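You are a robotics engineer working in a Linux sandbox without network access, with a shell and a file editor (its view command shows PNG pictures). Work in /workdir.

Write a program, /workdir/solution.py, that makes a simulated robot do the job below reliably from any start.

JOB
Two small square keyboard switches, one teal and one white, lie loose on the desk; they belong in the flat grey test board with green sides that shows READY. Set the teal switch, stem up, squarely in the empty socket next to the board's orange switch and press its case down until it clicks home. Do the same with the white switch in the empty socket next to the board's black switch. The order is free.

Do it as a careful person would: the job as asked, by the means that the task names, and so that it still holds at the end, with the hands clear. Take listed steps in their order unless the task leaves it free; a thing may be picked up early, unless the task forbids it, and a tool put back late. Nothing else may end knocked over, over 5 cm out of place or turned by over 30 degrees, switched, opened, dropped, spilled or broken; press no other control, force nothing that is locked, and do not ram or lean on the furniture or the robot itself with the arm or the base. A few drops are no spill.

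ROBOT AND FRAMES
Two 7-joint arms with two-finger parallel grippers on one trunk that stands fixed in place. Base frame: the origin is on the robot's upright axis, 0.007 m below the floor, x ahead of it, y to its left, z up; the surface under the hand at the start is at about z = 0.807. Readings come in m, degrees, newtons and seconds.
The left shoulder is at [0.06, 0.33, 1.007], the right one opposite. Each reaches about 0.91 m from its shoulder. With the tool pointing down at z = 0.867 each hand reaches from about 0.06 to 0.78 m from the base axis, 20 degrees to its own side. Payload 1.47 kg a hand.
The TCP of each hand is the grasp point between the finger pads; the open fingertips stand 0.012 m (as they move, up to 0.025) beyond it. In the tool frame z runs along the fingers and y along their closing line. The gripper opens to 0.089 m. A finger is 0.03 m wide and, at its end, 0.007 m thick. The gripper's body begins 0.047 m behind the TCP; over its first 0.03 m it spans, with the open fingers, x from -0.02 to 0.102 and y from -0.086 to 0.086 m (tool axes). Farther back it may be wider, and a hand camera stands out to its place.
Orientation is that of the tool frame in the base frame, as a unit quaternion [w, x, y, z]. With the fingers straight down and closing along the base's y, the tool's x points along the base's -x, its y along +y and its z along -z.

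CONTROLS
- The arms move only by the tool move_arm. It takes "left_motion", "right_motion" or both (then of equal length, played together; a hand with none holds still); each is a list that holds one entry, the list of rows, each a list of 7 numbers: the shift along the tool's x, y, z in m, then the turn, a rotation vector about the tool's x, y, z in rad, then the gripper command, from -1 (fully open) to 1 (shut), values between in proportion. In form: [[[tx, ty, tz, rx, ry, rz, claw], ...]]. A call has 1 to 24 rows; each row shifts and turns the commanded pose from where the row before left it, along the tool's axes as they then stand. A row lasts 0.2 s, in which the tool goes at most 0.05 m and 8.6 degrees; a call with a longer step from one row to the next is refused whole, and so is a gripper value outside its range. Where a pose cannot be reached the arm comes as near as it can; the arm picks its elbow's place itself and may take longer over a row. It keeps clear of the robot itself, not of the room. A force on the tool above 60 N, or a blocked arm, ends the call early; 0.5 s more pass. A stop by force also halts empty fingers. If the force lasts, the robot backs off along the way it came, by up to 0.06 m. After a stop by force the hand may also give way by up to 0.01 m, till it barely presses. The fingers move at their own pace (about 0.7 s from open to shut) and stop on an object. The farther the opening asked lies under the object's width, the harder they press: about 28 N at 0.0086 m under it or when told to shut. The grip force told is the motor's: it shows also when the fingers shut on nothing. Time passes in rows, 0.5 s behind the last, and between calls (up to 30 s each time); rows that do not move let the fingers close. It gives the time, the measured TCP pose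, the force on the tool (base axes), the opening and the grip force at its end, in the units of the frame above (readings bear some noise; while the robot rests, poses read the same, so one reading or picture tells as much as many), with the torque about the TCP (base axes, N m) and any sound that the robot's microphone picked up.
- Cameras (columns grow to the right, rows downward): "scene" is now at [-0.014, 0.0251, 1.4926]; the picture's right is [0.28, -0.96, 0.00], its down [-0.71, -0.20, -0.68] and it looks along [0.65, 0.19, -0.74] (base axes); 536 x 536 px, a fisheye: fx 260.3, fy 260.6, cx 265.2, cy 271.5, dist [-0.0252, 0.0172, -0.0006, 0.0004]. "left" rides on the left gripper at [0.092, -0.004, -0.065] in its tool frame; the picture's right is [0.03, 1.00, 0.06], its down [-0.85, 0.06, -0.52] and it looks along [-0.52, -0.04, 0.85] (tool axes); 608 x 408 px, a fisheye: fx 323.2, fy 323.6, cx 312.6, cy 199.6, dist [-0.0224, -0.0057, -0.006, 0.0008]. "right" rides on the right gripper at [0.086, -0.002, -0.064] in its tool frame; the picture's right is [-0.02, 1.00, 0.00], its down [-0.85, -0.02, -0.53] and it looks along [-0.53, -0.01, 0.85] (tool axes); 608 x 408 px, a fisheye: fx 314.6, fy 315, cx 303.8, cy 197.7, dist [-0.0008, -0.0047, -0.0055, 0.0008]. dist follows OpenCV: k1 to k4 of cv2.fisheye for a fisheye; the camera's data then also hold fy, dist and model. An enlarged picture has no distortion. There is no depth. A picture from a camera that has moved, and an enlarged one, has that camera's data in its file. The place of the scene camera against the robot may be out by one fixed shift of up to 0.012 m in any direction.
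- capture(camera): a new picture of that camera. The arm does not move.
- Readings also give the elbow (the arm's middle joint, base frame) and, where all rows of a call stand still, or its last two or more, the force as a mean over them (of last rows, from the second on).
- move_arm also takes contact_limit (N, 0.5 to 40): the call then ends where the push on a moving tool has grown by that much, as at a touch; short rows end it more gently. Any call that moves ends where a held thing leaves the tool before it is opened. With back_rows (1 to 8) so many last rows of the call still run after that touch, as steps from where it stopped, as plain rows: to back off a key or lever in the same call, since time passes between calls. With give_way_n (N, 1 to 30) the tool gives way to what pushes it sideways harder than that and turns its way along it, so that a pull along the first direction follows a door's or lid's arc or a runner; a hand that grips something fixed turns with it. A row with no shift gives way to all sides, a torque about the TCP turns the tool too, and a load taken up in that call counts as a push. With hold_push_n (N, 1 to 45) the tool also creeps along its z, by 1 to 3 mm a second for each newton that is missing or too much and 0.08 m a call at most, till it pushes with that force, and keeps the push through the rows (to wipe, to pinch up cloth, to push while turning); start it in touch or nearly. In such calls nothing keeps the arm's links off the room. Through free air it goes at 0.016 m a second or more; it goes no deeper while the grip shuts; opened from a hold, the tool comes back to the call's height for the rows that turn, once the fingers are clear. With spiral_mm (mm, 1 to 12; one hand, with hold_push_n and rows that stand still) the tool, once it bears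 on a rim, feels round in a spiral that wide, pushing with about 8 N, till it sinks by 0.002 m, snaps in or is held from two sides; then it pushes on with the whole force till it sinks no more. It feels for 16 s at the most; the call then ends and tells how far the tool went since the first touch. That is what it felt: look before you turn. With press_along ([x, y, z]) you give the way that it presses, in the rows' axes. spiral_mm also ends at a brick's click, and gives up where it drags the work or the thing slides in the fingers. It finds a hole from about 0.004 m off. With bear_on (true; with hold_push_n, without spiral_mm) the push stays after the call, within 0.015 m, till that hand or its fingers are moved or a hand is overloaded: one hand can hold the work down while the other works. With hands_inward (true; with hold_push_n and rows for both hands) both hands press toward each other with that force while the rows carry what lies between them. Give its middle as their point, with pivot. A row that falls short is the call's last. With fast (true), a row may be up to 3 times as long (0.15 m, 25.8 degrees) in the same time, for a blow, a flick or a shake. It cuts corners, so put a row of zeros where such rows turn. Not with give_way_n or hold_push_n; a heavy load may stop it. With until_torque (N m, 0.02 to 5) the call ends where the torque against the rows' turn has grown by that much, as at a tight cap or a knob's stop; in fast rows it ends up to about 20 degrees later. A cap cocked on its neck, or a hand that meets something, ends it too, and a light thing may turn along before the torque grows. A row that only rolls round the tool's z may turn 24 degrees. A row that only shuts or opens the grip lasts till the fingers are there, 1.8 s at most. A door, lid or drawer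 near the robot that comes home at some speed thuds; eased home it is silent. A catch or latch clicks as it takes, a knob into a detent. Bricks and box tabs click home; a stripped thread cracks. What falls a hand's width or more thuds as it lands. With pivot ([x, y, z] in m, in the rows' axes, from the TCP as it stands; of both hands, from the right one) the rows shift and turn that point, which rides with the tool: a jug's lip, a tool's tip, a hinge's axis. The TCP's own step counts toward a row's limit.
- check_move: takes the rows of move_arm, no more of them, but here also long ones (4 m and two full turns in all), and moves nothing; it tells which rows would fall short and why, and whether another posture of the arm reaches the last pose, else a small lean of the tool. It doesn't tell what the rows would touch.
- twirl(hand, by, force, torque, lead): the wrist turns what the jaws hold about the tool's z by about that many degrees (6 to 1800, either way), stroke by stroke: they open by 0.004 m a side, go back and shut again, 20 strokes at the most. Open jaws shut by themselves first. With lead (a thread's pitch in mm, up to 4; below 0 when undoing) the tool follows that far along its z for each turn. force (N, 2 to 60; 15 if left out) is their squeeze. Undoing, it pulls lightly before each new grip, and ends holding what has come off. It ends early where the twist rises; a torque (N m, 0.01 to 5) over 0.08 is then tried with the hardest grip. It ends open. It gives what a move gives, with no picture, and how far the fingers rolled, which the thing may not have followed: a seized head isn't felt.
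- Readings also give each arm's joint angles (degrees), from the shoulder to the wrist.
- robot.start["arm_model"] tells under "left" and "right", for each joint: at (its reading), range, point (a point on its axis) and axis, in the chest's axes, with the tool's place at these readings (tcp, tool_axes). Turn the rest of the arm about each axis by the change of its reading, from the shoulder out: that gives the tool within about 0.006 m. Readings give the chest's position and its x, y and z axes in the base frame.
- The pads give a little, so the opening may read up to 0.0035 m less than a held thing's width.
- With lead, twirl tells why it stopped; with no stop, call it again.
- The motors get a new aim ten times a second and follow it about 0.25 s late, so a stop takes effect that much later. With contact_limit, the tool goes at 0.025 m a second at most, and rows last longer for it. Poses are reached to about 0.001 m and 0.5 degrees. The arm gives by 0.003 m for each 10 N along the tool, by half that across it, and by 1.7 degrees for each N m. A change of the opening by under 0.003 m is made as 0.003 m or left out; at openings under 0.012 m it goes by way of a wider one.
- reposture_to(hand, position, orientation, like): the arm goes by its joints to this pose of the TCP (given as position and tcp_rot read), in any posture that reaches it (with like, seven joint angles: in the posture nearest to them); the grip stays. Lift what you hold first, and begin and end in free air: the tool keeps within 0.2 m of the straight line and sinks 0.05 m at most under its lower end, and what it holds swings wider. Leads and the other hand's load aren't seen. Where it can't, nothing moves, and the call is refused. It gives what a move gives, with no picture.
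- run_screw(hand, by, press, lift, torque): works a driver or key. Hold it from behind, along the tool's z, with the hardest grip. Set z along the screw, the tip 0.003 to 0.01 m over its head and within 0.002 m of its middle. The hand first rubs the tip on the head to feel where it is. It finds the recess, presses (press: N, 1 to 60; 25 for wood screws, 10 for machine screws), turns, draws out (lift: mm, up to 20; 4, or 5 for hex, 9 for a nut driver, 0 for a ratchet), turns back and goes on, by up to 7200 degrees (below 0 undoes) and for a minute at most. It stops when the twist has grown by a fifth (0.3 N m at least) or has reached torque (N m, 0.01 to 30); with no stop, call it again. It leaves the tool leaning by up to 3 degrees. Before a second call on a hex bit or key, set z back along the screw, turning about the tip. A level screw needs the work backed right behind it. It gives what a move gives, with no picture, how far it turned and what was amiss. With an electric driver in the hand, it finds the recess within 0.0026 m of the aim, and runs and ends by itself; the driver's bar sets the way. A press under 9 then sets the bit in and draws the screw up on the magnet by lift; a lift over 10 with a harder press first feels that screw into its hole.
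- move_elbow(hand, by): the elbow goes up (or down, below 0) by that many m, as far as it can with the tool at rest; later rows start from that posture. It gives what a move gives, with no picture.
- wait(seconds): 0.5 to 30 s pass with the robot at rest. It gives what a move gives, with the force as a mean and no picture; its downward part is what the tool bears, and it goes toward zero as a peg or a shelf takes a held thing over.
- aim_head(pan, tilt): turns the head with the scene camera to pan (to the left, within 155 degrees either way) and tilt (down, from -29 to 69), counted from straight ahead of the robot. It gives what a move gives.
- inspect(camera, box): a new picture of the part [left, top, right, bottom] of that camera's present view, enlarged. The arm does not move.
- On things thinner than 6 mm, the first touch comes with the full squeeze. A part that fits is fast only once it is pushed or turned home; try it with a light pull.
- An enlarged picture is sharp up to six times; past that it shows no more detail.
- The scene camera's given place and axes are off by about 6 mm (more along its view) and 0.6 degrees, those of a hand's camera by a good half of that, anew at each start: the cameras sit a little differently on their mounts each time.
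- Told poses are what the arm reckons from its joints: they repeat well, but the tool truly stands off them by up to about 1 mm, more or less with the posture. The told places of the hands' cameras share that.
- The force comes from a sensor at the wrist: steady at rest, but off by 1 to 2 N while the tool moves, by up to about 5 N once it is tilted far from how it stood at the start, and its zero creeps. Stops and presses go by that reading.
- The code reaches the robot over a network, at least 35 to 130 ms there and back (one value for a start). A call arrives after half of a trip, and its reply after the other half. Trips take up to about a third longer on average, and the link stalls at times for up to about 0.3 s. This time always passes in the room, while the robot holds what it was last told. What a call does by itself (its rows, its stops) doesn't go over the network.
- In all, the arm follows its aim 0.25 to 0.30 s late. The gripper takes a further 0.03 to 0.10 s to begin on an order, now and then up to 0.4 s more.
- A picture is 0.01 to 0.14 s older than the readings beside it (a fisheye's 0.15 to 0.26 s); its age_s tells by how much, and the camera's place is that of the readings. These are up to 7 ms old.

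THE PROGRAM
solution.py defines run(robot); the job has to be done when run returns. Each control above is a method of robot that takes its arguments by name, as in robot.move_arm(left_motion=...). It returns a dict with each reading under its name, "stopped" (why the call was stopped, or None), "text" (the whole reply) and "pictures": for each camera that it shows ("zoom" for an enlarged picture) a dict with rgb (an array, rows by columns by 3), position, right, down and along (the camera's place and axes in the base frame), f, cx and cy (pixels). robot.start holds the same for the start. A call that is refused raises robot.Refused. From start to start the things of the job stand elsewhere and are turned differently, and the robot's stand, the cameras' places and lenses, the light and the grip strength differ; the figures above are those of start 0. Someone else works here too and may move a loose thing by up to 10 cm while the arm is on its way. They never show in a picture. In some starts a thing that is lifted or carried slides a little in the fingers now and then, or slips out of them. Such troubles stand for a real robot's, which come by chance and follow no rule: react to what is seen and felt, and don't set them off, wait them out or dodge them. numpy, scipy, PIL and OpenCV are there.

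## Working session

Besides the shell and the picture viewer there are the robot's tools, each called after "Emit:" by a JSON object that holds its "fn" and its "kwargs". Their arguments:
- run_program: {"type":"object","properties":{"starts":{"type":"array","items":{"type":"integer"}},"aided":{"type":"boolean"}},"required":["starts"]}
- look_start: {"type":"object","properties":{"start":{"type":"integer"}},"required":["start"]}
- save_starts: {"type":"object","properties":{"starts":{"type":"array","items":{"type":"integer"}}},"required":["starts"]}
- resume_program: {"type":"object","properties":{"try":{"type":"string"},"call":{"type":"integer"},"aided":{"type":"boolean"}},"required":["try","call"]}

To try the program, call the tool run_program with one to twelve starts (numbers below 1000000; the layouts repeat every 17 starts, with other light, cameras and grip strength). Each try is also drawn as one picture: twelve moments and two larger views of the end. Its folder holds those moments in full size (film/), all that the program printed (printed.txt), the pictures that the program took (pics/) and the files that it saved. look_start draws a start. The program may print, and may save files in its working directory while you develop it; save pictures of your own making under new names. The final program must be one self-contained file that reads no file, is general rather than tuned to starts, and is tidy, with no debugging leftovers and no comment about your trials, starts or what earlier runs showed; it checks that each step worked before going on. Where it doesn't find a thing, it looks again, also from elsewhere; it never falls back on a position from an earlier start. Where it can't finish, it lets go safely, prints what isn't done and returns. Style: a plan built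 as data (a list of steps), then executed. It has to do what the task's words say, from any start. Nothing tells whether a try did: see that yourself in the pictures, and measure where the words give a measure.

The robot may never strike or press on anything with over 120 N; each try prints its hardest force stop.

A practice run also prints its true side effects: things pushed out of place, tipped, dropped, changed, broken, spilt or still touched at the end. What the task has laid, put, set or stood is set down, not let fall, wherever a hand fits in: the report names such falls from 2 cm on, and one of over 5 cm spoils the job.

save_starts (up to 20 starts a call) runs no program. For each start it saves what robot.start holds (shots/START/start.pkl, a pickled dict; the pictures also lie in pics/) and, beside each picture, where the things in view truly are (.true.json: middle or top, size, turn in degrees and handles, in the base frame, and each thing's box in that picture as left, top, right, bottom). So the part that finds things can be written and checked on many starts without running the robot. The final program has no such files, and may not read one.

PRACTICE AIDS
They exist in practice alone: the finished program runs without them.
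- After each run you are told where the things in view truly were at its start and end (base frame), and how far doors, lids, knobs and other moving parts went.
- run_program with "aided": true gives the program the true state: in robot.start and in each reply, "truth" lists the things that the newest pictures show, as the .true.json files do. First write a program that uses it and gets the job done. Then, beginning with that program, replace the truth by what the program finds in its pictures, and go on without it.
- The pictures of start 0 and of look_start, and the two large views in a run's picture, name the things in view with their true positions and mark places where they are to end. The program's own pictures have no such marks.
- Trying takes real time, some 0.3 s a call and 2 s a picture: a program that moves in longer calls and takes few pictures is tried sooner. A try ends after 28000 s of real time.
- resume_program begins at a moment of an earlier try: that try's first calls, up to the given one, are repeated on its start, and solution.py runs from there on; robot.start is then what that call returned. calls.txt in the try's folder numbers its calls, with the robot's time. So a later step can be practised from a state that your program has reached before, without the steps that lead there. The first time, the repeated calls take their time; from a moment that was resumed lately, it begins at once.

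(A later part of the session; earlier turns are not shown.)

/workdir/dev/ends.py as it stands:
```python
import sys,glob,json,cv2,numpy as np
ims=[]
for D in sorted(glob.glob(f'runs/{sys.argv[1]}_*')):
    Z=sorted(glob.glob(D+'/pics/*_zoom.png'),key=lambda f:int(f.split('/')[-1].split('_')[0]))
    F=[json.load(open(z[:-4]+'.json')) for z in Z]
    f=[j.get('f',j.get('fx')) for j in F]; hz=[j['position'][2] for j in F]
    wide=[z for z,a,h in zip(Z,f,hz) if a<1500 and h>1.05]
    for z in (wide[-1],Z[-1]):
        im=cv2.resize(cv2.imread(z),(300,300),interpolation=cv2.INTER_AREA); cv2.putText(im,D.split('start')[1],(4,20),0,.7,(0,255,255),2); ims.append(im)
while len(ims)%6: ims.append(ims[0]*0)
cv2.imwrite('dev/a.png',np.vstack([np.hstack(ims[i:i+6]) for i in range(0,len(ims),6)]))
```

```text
truly, at the start (base frame, m): hot-swap board middle [0.4, -0.049, 0.814], turned 119.0 degrees; hot-swap switch middle [0.396, -0.074, 0.829], turned 119.0 degrees; hot-swap switch middle [0.377, -0.039, 0.829], turned 119.0 degrees; hot-swap board test button middle [0.393, 0.016, 0.826], slid to -0.0 (shut 0.0, open 0.002); mouse middle [0.6, 0.364, 0.827], turned -101.0 degrees; mouse scroll wheel middle [0.628, 0.352, 0.834], turned to 0.0 degrees (shut 0.0, open 360.0); desk keyboard second control key middle [0.587, 0.511, 0.834], slid to -0.0 (shut 0.0, open 0.004); desk keyboard menu key middle [0.585, 0.534, 0.834], slid to -0.0 (shut 0.0, open 0.004); desk keyboard second shift key middle [0.605, 0.526, 0.833], slid to -0.0 (shut 0.0, open 0.004); desk keyboard enter key middle [0.624, 0.522, 0.833], slid to -0.0 (shut 0.0, open 0.004); desk keyboard function key middle [0.584, 0.558, 0.834], slid to -0.0 (shut 0.0, open 0.004); desk keyboard backslash key middle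 [0.643, 0.517, 0.834], slid to -0.0 (shut 0.0, open 0.004); desk keyboard slash key middle [0.602, 0.562, 0.833], slid to -0.0 (shut 0.0, open 0.004); desk keyboard quote key middle [0.622, 0.553, 0.833], slid to -0.0 (shut 0.0, open 0.004); desk keyboard second alt key middle [0.582, 0.582, 0.834], slid to -0.0 (shut 0.0, open 0.004); desk keyboard close-bracket key middle [0.642, 0.54, 0.834], slid to -0.0 (shut 0.0, open 0.004)
truly, at the end (base frame, m): hot-swap board middle [0.4, -0.048, 0.814], turned 118.0 degrees; computer glass door middle [0.554, -0.408, 0.929], turned to 0.0 degrees (shut 0.0, open 100.0); computer power button middle [0.56, -0.549, 1.064], slid to -0.0 (shut 0.0, open 0.002); hot-swap switch middle [0.415, -0.108, 0.829], turned -62.0 degrees; hot-swap switch middle [0.396, -0.073, 0.829], turned 118.0 degrees; desk standing height button middle [0.285, -0.157, 0.741], slid to -0.0 (shut 0.0, open 0.002); desk sitting height button middle [0.284, -0.128, 0.741], slid to -0.0 (shut 0.0, open 0.002); hot-swap switch middle [0.377, -0.038, 0.829], turned 118.0 degrees; desk down button middle [0.284, -0.099, 0.741], slid to -0.0 (shut 0.0, open 0.002); mouse middle [0.6, 0.364, 0.827], turned -101.0 degrees; hot-swap board test button middle [0.393, 0.016, 0.826], slid to -0.0 (shut 0.0, open 0.002); hot-swap switch middle [0.358, -0.003, 0.829], turned -61.0 degrees; desk up button middle [0.283, -0.07, 0.741], slid to -0.0 (shut 0.0, open 0.002); desk keyboard second control key middle [0.587, 0.511, 0.834], slid to -0.0 (shut 0.0, open 0.004); desk keyboard menu key middle [0.585, 0.534, 0.834], slid to -0.0 (shut 0.0, open 0.004); wrist rest middle [0.477, 0.635, 0.816], turned -87.0 degrees
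truly, parts that move: hot-swap board test button slides from 0 (shut) to 2 (open) mm: -0 at the start, -0 to -0 on the way, -0 at the end; mouse scroll wheel turns from 0 (shut) to 360 (open) degrees: 0 at the start, 0 to 0 on the way, 0 at the end; desk keyboard second control key slides from 0 (shut) to 4 (open) mm: -0 at the start, -0 to -0 on the way, -0 at the end; desk keyboard menu key slides from 0 (shut) to 4 (open) mm: -0 at the start, -0 to -0 on the way, -0 at the end; desk keyboard second shift key slides from 0 (shut) to 4 (open) mm: -0 at the start, -0 to -0 on the way, -0 at the end; desk keyboard enter key slides from 0 (shut) to 4 (open) mm: -0 at the start, -0 to -0 on the way, -0 at the end; desk keyboard function key slides from 0 (shut) to 4 (open) mm: -0 at the start, -0 to -0 on the way, -0 at the end; desk keyboard backslash key slides from 0 (shut) to 4 (open) mm: -0 at the start, -0 to -0 on the way, -0 at the end
Done: seating the teal switch next to the orange one.
Done: seating the white switch next to the black one.

start 130: the program ran to its end; ended at 128 s after 83 calls; force stops 0; side effects: none; picture: runs/033_start130/film.png
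truly, at the start (base frame, m): hot-swap board middle [0.42, -0.128, 0.805], turned -1.0 degrees; hot-swap switch middle [0.44, -0.114, 0.819], turned -1.0 degrees; hot-swap board test button middle [0.479, -0.155, 0.817], slid to -0.0 (shut 0.0, open 0.002); hot-swap switch middle [0.4, -0.113, 0.819], turned -1.0 degrees; hot-swap switch middle [0.462, 0.107, 0.803], turned -83.0 degrees; hot-swap switch middle [0.546, 0.104, 0.803], turned -84.0 degrees; mouse middle [0.602, 0.324, 0.818], turned -100.0 degrees; computer glass door middle [0.56, -0.449, 0.92], turned to 0.0 degrees (shut 0.0, open 100.0); monitor power button middle [0.831, 0.249, 1.006], slid to -0.0 (shut 0.0, open 0.002); desk keyboard second control key middle [0.588, 0.47, 0.824], slid to -0.0 (shut 0.0, open 0.004); mini radio tuning dial middle [0.846, 0.146, 1.006], turned to 0.0 degrees (shut 0.0, open 270.0); desk keyboard menu key middle [0.586, 0.494, 0.824], slid to -0.0 (shut 0.0, open 0.004); desk keyboard second shift key middle [0.606, 0.485, 0.824], slid to -0.0 (shut 0.0, open 0.004); desk keyboard enter key middle [0.625, 0.482, 0.824], slid to -0.0 (shut 0.0, open 0.004); mini radio power button middle [0.855, 0.135, 0.972], slid to -0.0 (shut 0.0, open 0.002); desk keyboard backslash key middle [0.644, 0.476, 0.824], slid to -0.0 (shut 0.0, open 0.004)
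truly, at the end (base frame, m): hot-swap board middle [0.421, -0.127, 0.805], turned -1.0 degrees; computer glass door middle [0.56, -0.449, 0.92], turned to 0.0 degrees (shut 0.0, open 100.0); hot-swap switch middle [0.361, -0.111, 0.82], turned -91.0 degrees; hot-swap switch middle [0.401, -0.112, 0.82], turned -1.0 degrees; desk standing height button middle [0.29, -0.2, 0.732], slid to -0.0 (shut 0.0, open 0.002); hot-swap board test button middle [0.48, -0.154, 0.817], slid to -0.0 (shut 0.0, open 0.002); hot-swap switch middle [0.441, -0.113, 0.82], turned -1.0 degrees; desk sitting height button middle [0.289, -0.171, 0.732], slid to -0.0 (shut 0.0, open 0.002); hot-swap switch middle [0.481, -0.114, 0.82], turned -91.0 degrees; desk down button middle [0.288, -0.142, 0.732], slid to -0.0 (shut 0.0, open 0.002); desk up button middle [0.287, -0.113, 0.732], slid to -0.0 (shut 0.0, open 0.002); mouse middle [0.602, 0.324, 0.818], turned -100.0 degrees; desk keyboard second control key middle [0.588, 0.47, 0.824], slid to -0.0 (shut 0.0, open 0.004); wrist rest middle [0.477, 0.593, 0.807], turned -86.0 degrees; desk keyboard menu key middle [0.586, 0.494, 0.824], slid to -0.0 (shut 0.0, open 0.004); desk keyboard function key middle [0.585, 0.517, 0.824], slid to -0.0 (shut 0.0, open 0.004)
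truly, parts that move: hot-swap board test button slides from 0 (shut) to 2 (open) mm: -0 at the start, -0 to -0 on the way, -0 at the end; computer glass door turns from 0 (shut) to 100 (open) degrees: 0 at the start, 0 to 0 on the way, 0 at the end; monitor power button slides from 0 (shut) to 2 (open) mm: -0 at the start, -0 to -0 on the way, -0 at the end; desk keyboard second control key slides from 0 (shut) to 4 (open) mm: -0 at the start, -0 to -0 on the way, -0 at the end; mini radio tuning dial turns from 0 (shut) to 270 (open) degrees: 0 at the start, 0 to 0 on the way, 0 at the end; desk keyboard menu key slides from 0 (shut) to 4 (open) mm: -0 at the start, -0 to -0 on the way, -0 at the end; desk keyboard second shift key slides from 0 (shut) to 4 (open) mm: -0 at the start, -0 to -0 on the way, -0 at the end; desk keyboard enter key slides from 0 (shut) to 4 (open) mm: -0 at the start, -0 to -0 on the way, -0 at the end
Done: seating the teal switch next to the orange one.
Done: seating the white switch next to the black one.

start 131: the program ran to its end; ended at 99 s after 78 calls; force stops 0; side effects: none; picture: runs/033_start131/film.png
truly, at the start (base frame, m): hot-swap board middle [0.464, -0.083, 0.816], turned 147.0 degrees; hot-swap switch middle [0.473, -0.106, 0.83], turned 147.0 degrees; hot-swap switch middle [0.439, -0.085, 0.83], turned 147.0 degrees; mouse middle [0.592, 0.282, 0.829], turned -105.0 degrees; hot-swap board test button middle [0.427, -0.029, 0.828], slid to -0.0 (shut 0.0, open 0.002); mouse scroll wheel middle [0.619, 0.267, 0.836], turned to 0.0 degrees (shut 0.0, open 360.0); hot-swap switch middle [0.439, 0.067, 0.814], turned -94.0 degrees; hot-swap switch middle [0.517, 0.07, 0.814],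 turned -96.0 degrees; desk keyboard second control key middle [0.591, 0.428, 0.835], slid to -0.0 (shut 0.0, open 0.004); desk keyboard menu key middle [0.591, 0.452, 0.835], slid to -0.0 (shut 0.0, open 0.004); desk keyboard second shift key middle [0.61, 0.442, 0.835], slid to -0.0 (shut 0.0, open 0.004); desk keyboard enter key middle [0.629, 0.437, 0.835], slid to -0.0 (shut 0.0, open 0.004); desk keyboard backslash key middle [0.648, 0.429, 0.835], slid to -0.0 (shut 0.0, open 0.004); desk keyboard function key middle [0.592, 0.476, 0.835], slid to -0.0 (shut 0.0, open 0.004); desk keyboard backspace key middle [0.667, 0.434, 0.836], slid to -0.0 (shut 0.0, open 0.004); desk keyboard slash key middle [0.611, 0.478, 0.835], slid to -0.0 (shut 0.0, open 0.004)
truly, at the end (base frame, m): hot-swap board middle [0.464, -0.083, 0.816], turned 147.0 degrees; computer glass door middle [0.482, -0.484, 0.931], turned to 0.0 degrees (shut 0.0, open 100.0); computer power button middle [0.476, -0.626, 1.066], slid to -0.0 (shut 0.0, open 0.002); desk standing height button middle [0.234, -0.212, 0.743], slid to -0.0 (shut 0.0, open 0.002); desk sitting height button middle [0.236, -0.183, 0.743], slid to -0.0 (shut 0.0, open 0.002); desk down button middle [0.238, -0.154, 0.743], slid to -0.0 (shut 0.0, open 0.002); hot-swap switch middle [0.439, -0.084, 0.831], turned 147.0 degrees; hot-swap switch middle [0.406, -0.063, 0.831], turned -33.0 degrees; hot-swap switch middle [0.473, -0.106, 0.831], turned 147.0 degrees; hot-swap switch middle [0.506, -0.128, 0.831], turned -33.0 degrees; desk up button middle [0.239, -0.125, 0.743], slid to -0.0 (shut 0.0, open 0.002); mouse middle [0.592, 0.282, 0.829], turned -105.0 degrees; desk keyboard second control key middle [0.591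, 0.428, 0.835], slid to -0.0 (shut 0.0, open 0.004); wrist rest middle [0.492, 0.561, 0.818], turned -91.0 degrees; desk keyboard menu key middle [0.591, 0.452, 0.835], slid to -0.0 (shut 0.0, open 0.004); hot-swap board test button middle [0.428, -0.029, 0.828], slid to -0.0 (shut 0.0, open 0.002)
truly, parts that move: hot-swap board test button slides from 0 (shut) to 2 (open) mm: -0 at the start, -0 to -0 on the way, -0 at the end; mouse scroll wheel turns from 0 (shut) to 360 (open) degrees: 0 at the start, 0 to 0 on the way, 0 at the end; desk keyboard second control key slides from 0 (shut) to 4 (open) mm: -0 at the start, -0 to -0 on the way, -0 at the end; desk keyboard menu key slides from 0 (shut) to 4 (open) mm: -0 at the start, -0 to -0 on the way, -0 at the end; desk keyboard second shift key slides from 0 (shut) to 4 (open) mm: -0 at the start, -0 to -0 on the way, -0 at the end; desk keyboard enter key slides from 0 (shut) to 4 (open) mm: -0 at the start, -0 to -0 on the way, -0 at the end; desk keyboard backslash key slides from 0 (shut) to 4 (open) mm: -0 at the start, -0 to -0 on the way, -0 at the end; desk keyboard function key slides from 0 (shut) to 4 (open) mm: -0 at the start, -0 to -0 on the way, -0 at the end
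Done: seating the teal switch next to the orange one.
Done: seating the white switch next to the black one.

start 132: the program ran to its end; ended at 171 s after 94 calls; force stops 0; side effects: none; picture: runs/033_start132/film.png
truly, at the start (base frame, m): hot-swap board middle [0.546, -0.118, 0.81], turned 55.0 degrees; hot-swap switch middle [0.522, -0.126, 0.825], turned 55.0 degrees; hot-swap switch middle [0.545, -0.093, 0.825], turned 55.0 degrees; hot-swap board test button middle [0.6, -0.083, 0.822], slid to -0.0 (shut 0.0, open 0.002); hot-swap switch middle [0.626, 0.092, 0.808], turned -88.0 degrees; desk up button middle [0.466, -0.114, 0.737], slid to -0.0 (shut 0.0, open 0.002); desk down button middle [0.467, -0.143, 0.737], slid to -0.0 (shut 0.0, open 0.002); desk sitting height button middle [0.468, -0.172, 0.737], slid to -0.0 (shut 0.0, open 0.002); desk standing height button middle [0.469, -0.201, 0.737], slid to -0.0 (shut 0.0, open 0.002); hot-swap switch middle [0.742, 0.097, 0.808], turned -84.0 degrees
truly, at the end (base frame, m): hot-swap board middle [0.546, -0.117, 0.81], turned 55.0 degrees; hot-swap switch middle [0.5, -0.157, 0.825], turned -35.0 degrees; hot-swap switch middle [0.523, -0.125, 0.825], turned 55.0 degrees; desk standing height button middle [0.469, -0.201, 0.737], slid to -0.0 (shut 0.0, open 0.002); desk sitting height button middle [0.468, -0.172, 0.737], slid to -0.0 (shut 0.0, open 0.002); desk down button middle [0.467, -0.143, 0.737], slid to -0.0 (shut 0.0, open 0.002); hot-swap switch middle [0.546, -0.092, 0.825], turned 55.0 degrees; desk up button middle [0.466, -0.114, 0.737], slid to -0.0 (shut 0.0, open 0.002)
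truly, parts that move: hot-swap board test button slides from 0 (shut) to 2 (open) mm: -0 at the start, -0 to -0 on the way, -0 at the end; desk up button slides from 0 (shut) to 2 (open) mm: -0 at the start, -0 to -0 on the way, -0 at the end; desk down button slides from 0 (shut) to 2 (open) mm: -0 at the start, -0 to -0 on the way, -0 at the end; desk sitting height button slides from 0 (shut) to 2 (open) mm: -0 at the start, -0 to -0 on the way, -0 at the end; desk standing height button slides from 0 (shut) to 2 (open) mm: -0 at the start, -0 to -0 on the way, -0 at the end; computer glass door turns from 0 (shut) to 100 (open) degrees: 0 at the start, 0 to 0 on the way, 0 at the end; desk keyboard second control key slides from 0 (shut) to 4 (open) mm: -0 at the start, -0 to -0 on the way, -0 at the end; mouse scroll wheel turns from 0 (shut) to 360 (open) degrees: 0 at the start, 0 to 0 on the way, 0 at the end
Done: seating the teal switch next to the orange one.
Done: seating the white switch next to the black one.

start 133: the program ran to its end; ended at 181 s after 98 calls; force stops 0; side effects: none; picture: runs/033_start133/film.png
truly, at the start (base frame, m): hot-swap board middle [0.622, -0.092, 0.817], turned 74.0 degrees; computer power button middle [0.625, -0.585, 1.067], slid to -0.0 (shut 0.0, open 0.002); computer glass door middle [0.636, -0.444, 0.932], turned to 0.0 degrees (shut 0.0, open 100.0); hot-swap switch middle [0.606, 0.109, 0.815], turned -98.0 degrees; water jug middle [0.521, -0.987, 0.891], turned 85.0 degrees; hot-swap switch middle [0.7, 0.09, 0.815], turned -96.0 degrees; hot-swap switch middle [0.613, -0.069, 0.832], turned 74.0 degrees; hot-swap board test button middle [0.663, -0.042, 0.829], slid to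 -0.0 (shut 0.0, open 0.002); desk up button middle [0.405, -0.078, 0.744], slid to -0.0 (shut 0.0, open 0.002); hot-swap switch middle [0.602, -0.107, 0.832], turned 74.0 degrees
truly, at the end (base frame, m): hot-swap board middle [0.621, -0.097, 0.817], turned 73.0 degrees; desk standing height button middle [0.397, -0.164, 0.744], slid to -0.0 (shut 0.0, open 0.002); computer glass door middle [0.636, -0.444, 0.932], turned to 0.0 degrees (shut 0.0, open 100.0); desk sitting height button middle [0.4, -0.135, 0.744], slid to -0.0 (shut 0.0, open 0.002); desk down button middle [0.402, -0.107, 0.744], slid to -0.0 (shut 0.0, open 0.002); computer power button middle [0.625, -0.585, 1.067], slid to -0.0 (shut 0.0, open 0.002); hot-swap switch middle [0.59, -0.15, 0.832], turned -107.0 degrees; desk up button middle [0.405, -0.078, 0.744], slid to -0.0 (shut 0.0, open 0.002)
truly, parts that move: computer power button slides from 0 (shut) to 2 (open) mm: -0 at the start, -0 to -0 on the way, -0 at the end; computer glass door turns from 0 (shut) to 100 (open) degrees: 0 at the start, 0 to 0 on the way, 0 at the end; hot-swap board test button slides from 0 (shut) to 2 (open) mm: -0 at the start, -0 to -0 on the way, -0 at the end; desk up button slides from 0 (shut) to 2 (open) mm: -0 at the start, -0 to -0 on the way, -0 at the end; desk standing height button slides from 0 (shut) to 2 (open) mm: -0 at the start, -0 to -0 on the way, -0 at the end; desk sitting height button slides from 0 (shut) to 2 (open) mm: -0 at the start, -0 to -0 on the way, -0 at the end; desk down button slides from 0 (shut) to 2 (open) mm: -0 at the start, -0 to -0 on the way, -0 at the end; mouse scroll wheel turns from 0 (shut) to 360 (open) degrees: 0 at the start, 0 to 0 on the way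, 0 at the end
Done: seating the teal switch next to the orange one.
Done: seating the white switch next to the black one.

start 134: the program ran to its end; ended at 175 s after 130 calls; force stops 0; side effects: none; picture: runs/033_start134/film.png
truly, at the start (base frame, m): hot-swap board middle [0.433, -0.04, 0.805], turned 53.0 degrees; hot-swap switch middle [0.409, -0.047, 0.82], turned 53.0 degrees; hot-swap switch middle [0.434, -0.015, 0.82], turned 53.0 degrees; hot-swap switch middle [0.451, 0.137, 0.803], turned -92.0 degrees; hot-swap board test button middle [0.49, -0.007, 0.817], slid to -0.0 (shut 0.0, open 0.002); hot-swap switch middle [0.542, 0.135, 0.803], turned -80.0 degrees; mouse middle [0.581, 0.365, 0.818], turned -98.0 degrees; desk sitting height button middle [0.287, -0.141, 0.732], slid to -0.0 (shut 0.0, open 0.002); computer glass door middle [0.569, -0.408, 0.92], turned to 0.0 degrees (shut 0.0, open 100.0); desk keyboard second control key middle [0.561, 0.511, 0.825], slid to -0.0 (shut 0.0, open 0.004); desk keyboard menu key middle [0.558, 0.534, 0.825], slid to -0.0 (shut 0.0, open 0.004); desk keyboard second shift key middle [0.578, 0.527, 0.824], slid to -0.0 (shut 0.0, open 0.004); monitor power button middle [0.813, 0.299, 1.006], slid to -0.0 (shut 0.0, open 0.002); desk keyboard enter key middle [0.598, 0.524, 0.824], slid to -0.0 (shut 0.0, open 0.004); desk keyboard function key middle [0.556, 0.558, 0.825], slid to -0.0 (shut 0.0, open 0.004); desk keyboard backslash key middle [0.617, 0.519, 0.824], slid to -0.0 (shut 0.0, open 0.004)
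truly, at the end (base frame, m): hot-swap board middle [0.437, -0.042, 0.806], turned 53.0 degrees; computer glass door middle [0.569, -0.408, 0.92], turned to 0.0 degrees (shut 0.0, open 100.0); hot-swap switch middle [0.389, -0.081, 0.82], turned -37.0 degrees; desk sitting height button middle [0.287, -0.141, 0.733], slid to -0.0 (shut 0.0, open 0.002); mouse middle [0.581, 0.365, 0.819], turned -98.0 degrees; hot-swap switch middle [0.413, -0.049, 0.82], turned 53.0 degrees; desk down button middle [0.285, -0.112, 0.733], slid to -0.0 (shut 0.0, open 0.002); desk keyboard second control key middle [0.561, 0.511, 0.825], slid to -0.0 (shut 0.0, open 0.004); desk keyboard menu key middle [0.558, 0.534, 0.825], slid to -0.0 (shut 0.0, open 0.004); hot-swap switch middle [0.437, -0.017, 0.82], turned 53.0 degrees; wrist rest middle [0.446, 0.63, 0.808], turned -84.0 degrees; desk keyboard second shift key middle [0.578, 0.527, 0.825], slid to -0.0 (shut 0.0, open 0.004); desk keyboard function key middle [0.556, 0.558, 0.825], slid to -0.0 (shut 0.0, open 0.004); hot-swap switch middle [0.461, 0.015, 0.82], turned -37.0 degrees; desk keyboard second alt key middle [0.553, 0.581, 0.825], slid to -0.0 (shut 0.0, open 0.004); desk keyboard enter key middle [0.598, 0.524, 0.825], slid to -0.0 (shut 0.0, open 0.004)
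truly, parts that move: hot-swap board test button slides from 0 (shut) to 2 (open) mm: -0 at the start, -0 to -0 on the way, -0 at the end; desk sitting height button slides from 0 (shut) to 2 (open) mm: -0 at the start, -0 to -0 on the way, -0 at the end; computer glass door turns from 0 (shut) to 100 (open) degrees: 0 at the start, 0 to 0 on the way, 0 at the end; desk keyboard second control key slides from 0 (shut) to 4 (open) mm: -0 at the start, -0 to -0 on the way, -0 at the end; desk keyboard menu key slides from 0 (shut) to 4 (open) mm: -0 at the start, -0 to -0 on the way, -0 at the end; desk keyboard second shift key slides from 0 (shut) to 4 (open) mm: -0 at the start, -0 to -0 on the way, -0 at the end; monitor power button slides from 0 (shut) to 2 (open) mm: -0 at the start, -0 to -0 on the way, -0 at the end; desk keyboard enter key slides from 0 (shut) to 4 (open) mm: -0 at the start, -0 to -0 on the way, -0 at the end
Done: seating the teal switch next to the orange one.
Done: seating the white switch next to the black one.
```

```bash
cd /workdir && python3 dev/ends.py 033 && python3 - <<'E'
import cv2,numpy as np,glob
ims=[]
for f in sorted(glob.glob('runs/033_start134/pics/*_zoom.png')):
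    im=cv2.resize(cv2.imread(f),(228,228),interpolation=cv2.INTER_AREA); cv2.putText(im,f.split('/')[-1][:3],(4,20),0,.7,(0,255,255),2); ims.append(im)
while len(ims)%8: ims.append(ims[0]*0)
cv2.imwrite('dev/b.png',np.vstack([np.hstack(ims[i:i+8]) for i in range(0,len(ims),8)]))
E
awk '{printf "%s:%s:%s ",$1,$2,substr($4,1,1)}' runs/033_start134/calls.txt
```

```text
1:3.7:m 2:6.9:m 3:7.9:w 4:9.0:w 5:9.1:i 6:9.2:c 7:10.9:w 8:11.0:i 9:12.8:m 10:12.9:c 11:14.0:w 12:15.1:w 13:15.1:i 14:16.5:w 15:16.6:i 16:17.8:w 17:17.9:i 18:20.3:m 19:21.7:m 20:22.8:w 21:23.9:w 22:23.9:i 23:25.1:w 24:25.2:i 25:26.7:m 26:29.9:m 27:30.9:w 28:31.0:i 29:32.1:m 30:33.5:m 31:37.7:m 32:38.7:w 33:39.8:w 34:39.9:i 35:41.0:m 36:44.2:m 37:46.4:m 38:48.6:m 39:50.8:m 40:53.0:m 41:55.2:m 42:56.6:m 43:58.8:m 44:59.8:m 45:61.2:m 46:62.2:w 47:63.3:w 48:63.4:i 49:64.9:m 50:65.7:m 51:67.1:m 52:68.2:w 53:69.3:w 54:69.3:i 55:70.5:w 56:70.6:i 57:72.1:m 58:74.3:m 59:76.5:m 60:78.7:m 61:80.9:m 62:83.1:m 63:85.3:m 64:87.5:m 65:88.5:m 66:89.9:m 67:90.9:w 68:92.0:w 69:92.1:i 70:93.6:m 71:95.4:m 72:95.5:c 73:97.2:w 74:98.3:w 75:98.3:i 76:100.7:m 77:100.8:c 78:101.9:w 79:103.0:w 80:103.1:i 81:105.1:m 82:106.5:m 83:107.6:w 84:107.6:i 85:108.8:w 86:108.9:i 87:110.4:m 88:113.6:m 89:114.7:w 90:114.7:i 91:115.8:m 92:117.2:m 93:120.0:m 94:121.1:w 95:121.2:i 96:122.5:m 97:125.6:m 98:127.8:m 99:130.0:m 100:132.2:m 101:134.4:m 102:136.6:m 103:138.0:m 104:140.2:m 105:141.2:m 106:142.7:m 107:143.8:w 108:144.9:w 109:145.0:i 110:146.5:m 111:147.8:m 112:149.2:m 113:150.3:w 114:151.3:w 115:151.4:i 116:152.6:w 117:152.6:i 118:154.2:m 119:156.2:m 120:158.4:m 121:160.6:m 122:162.8:m 123:164.2:m 124:165.2:m 125:166.6:m 126:167.7:w 127:168.7:w 128:168.8:i 129:170.3:m 130:174.5:m 
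```

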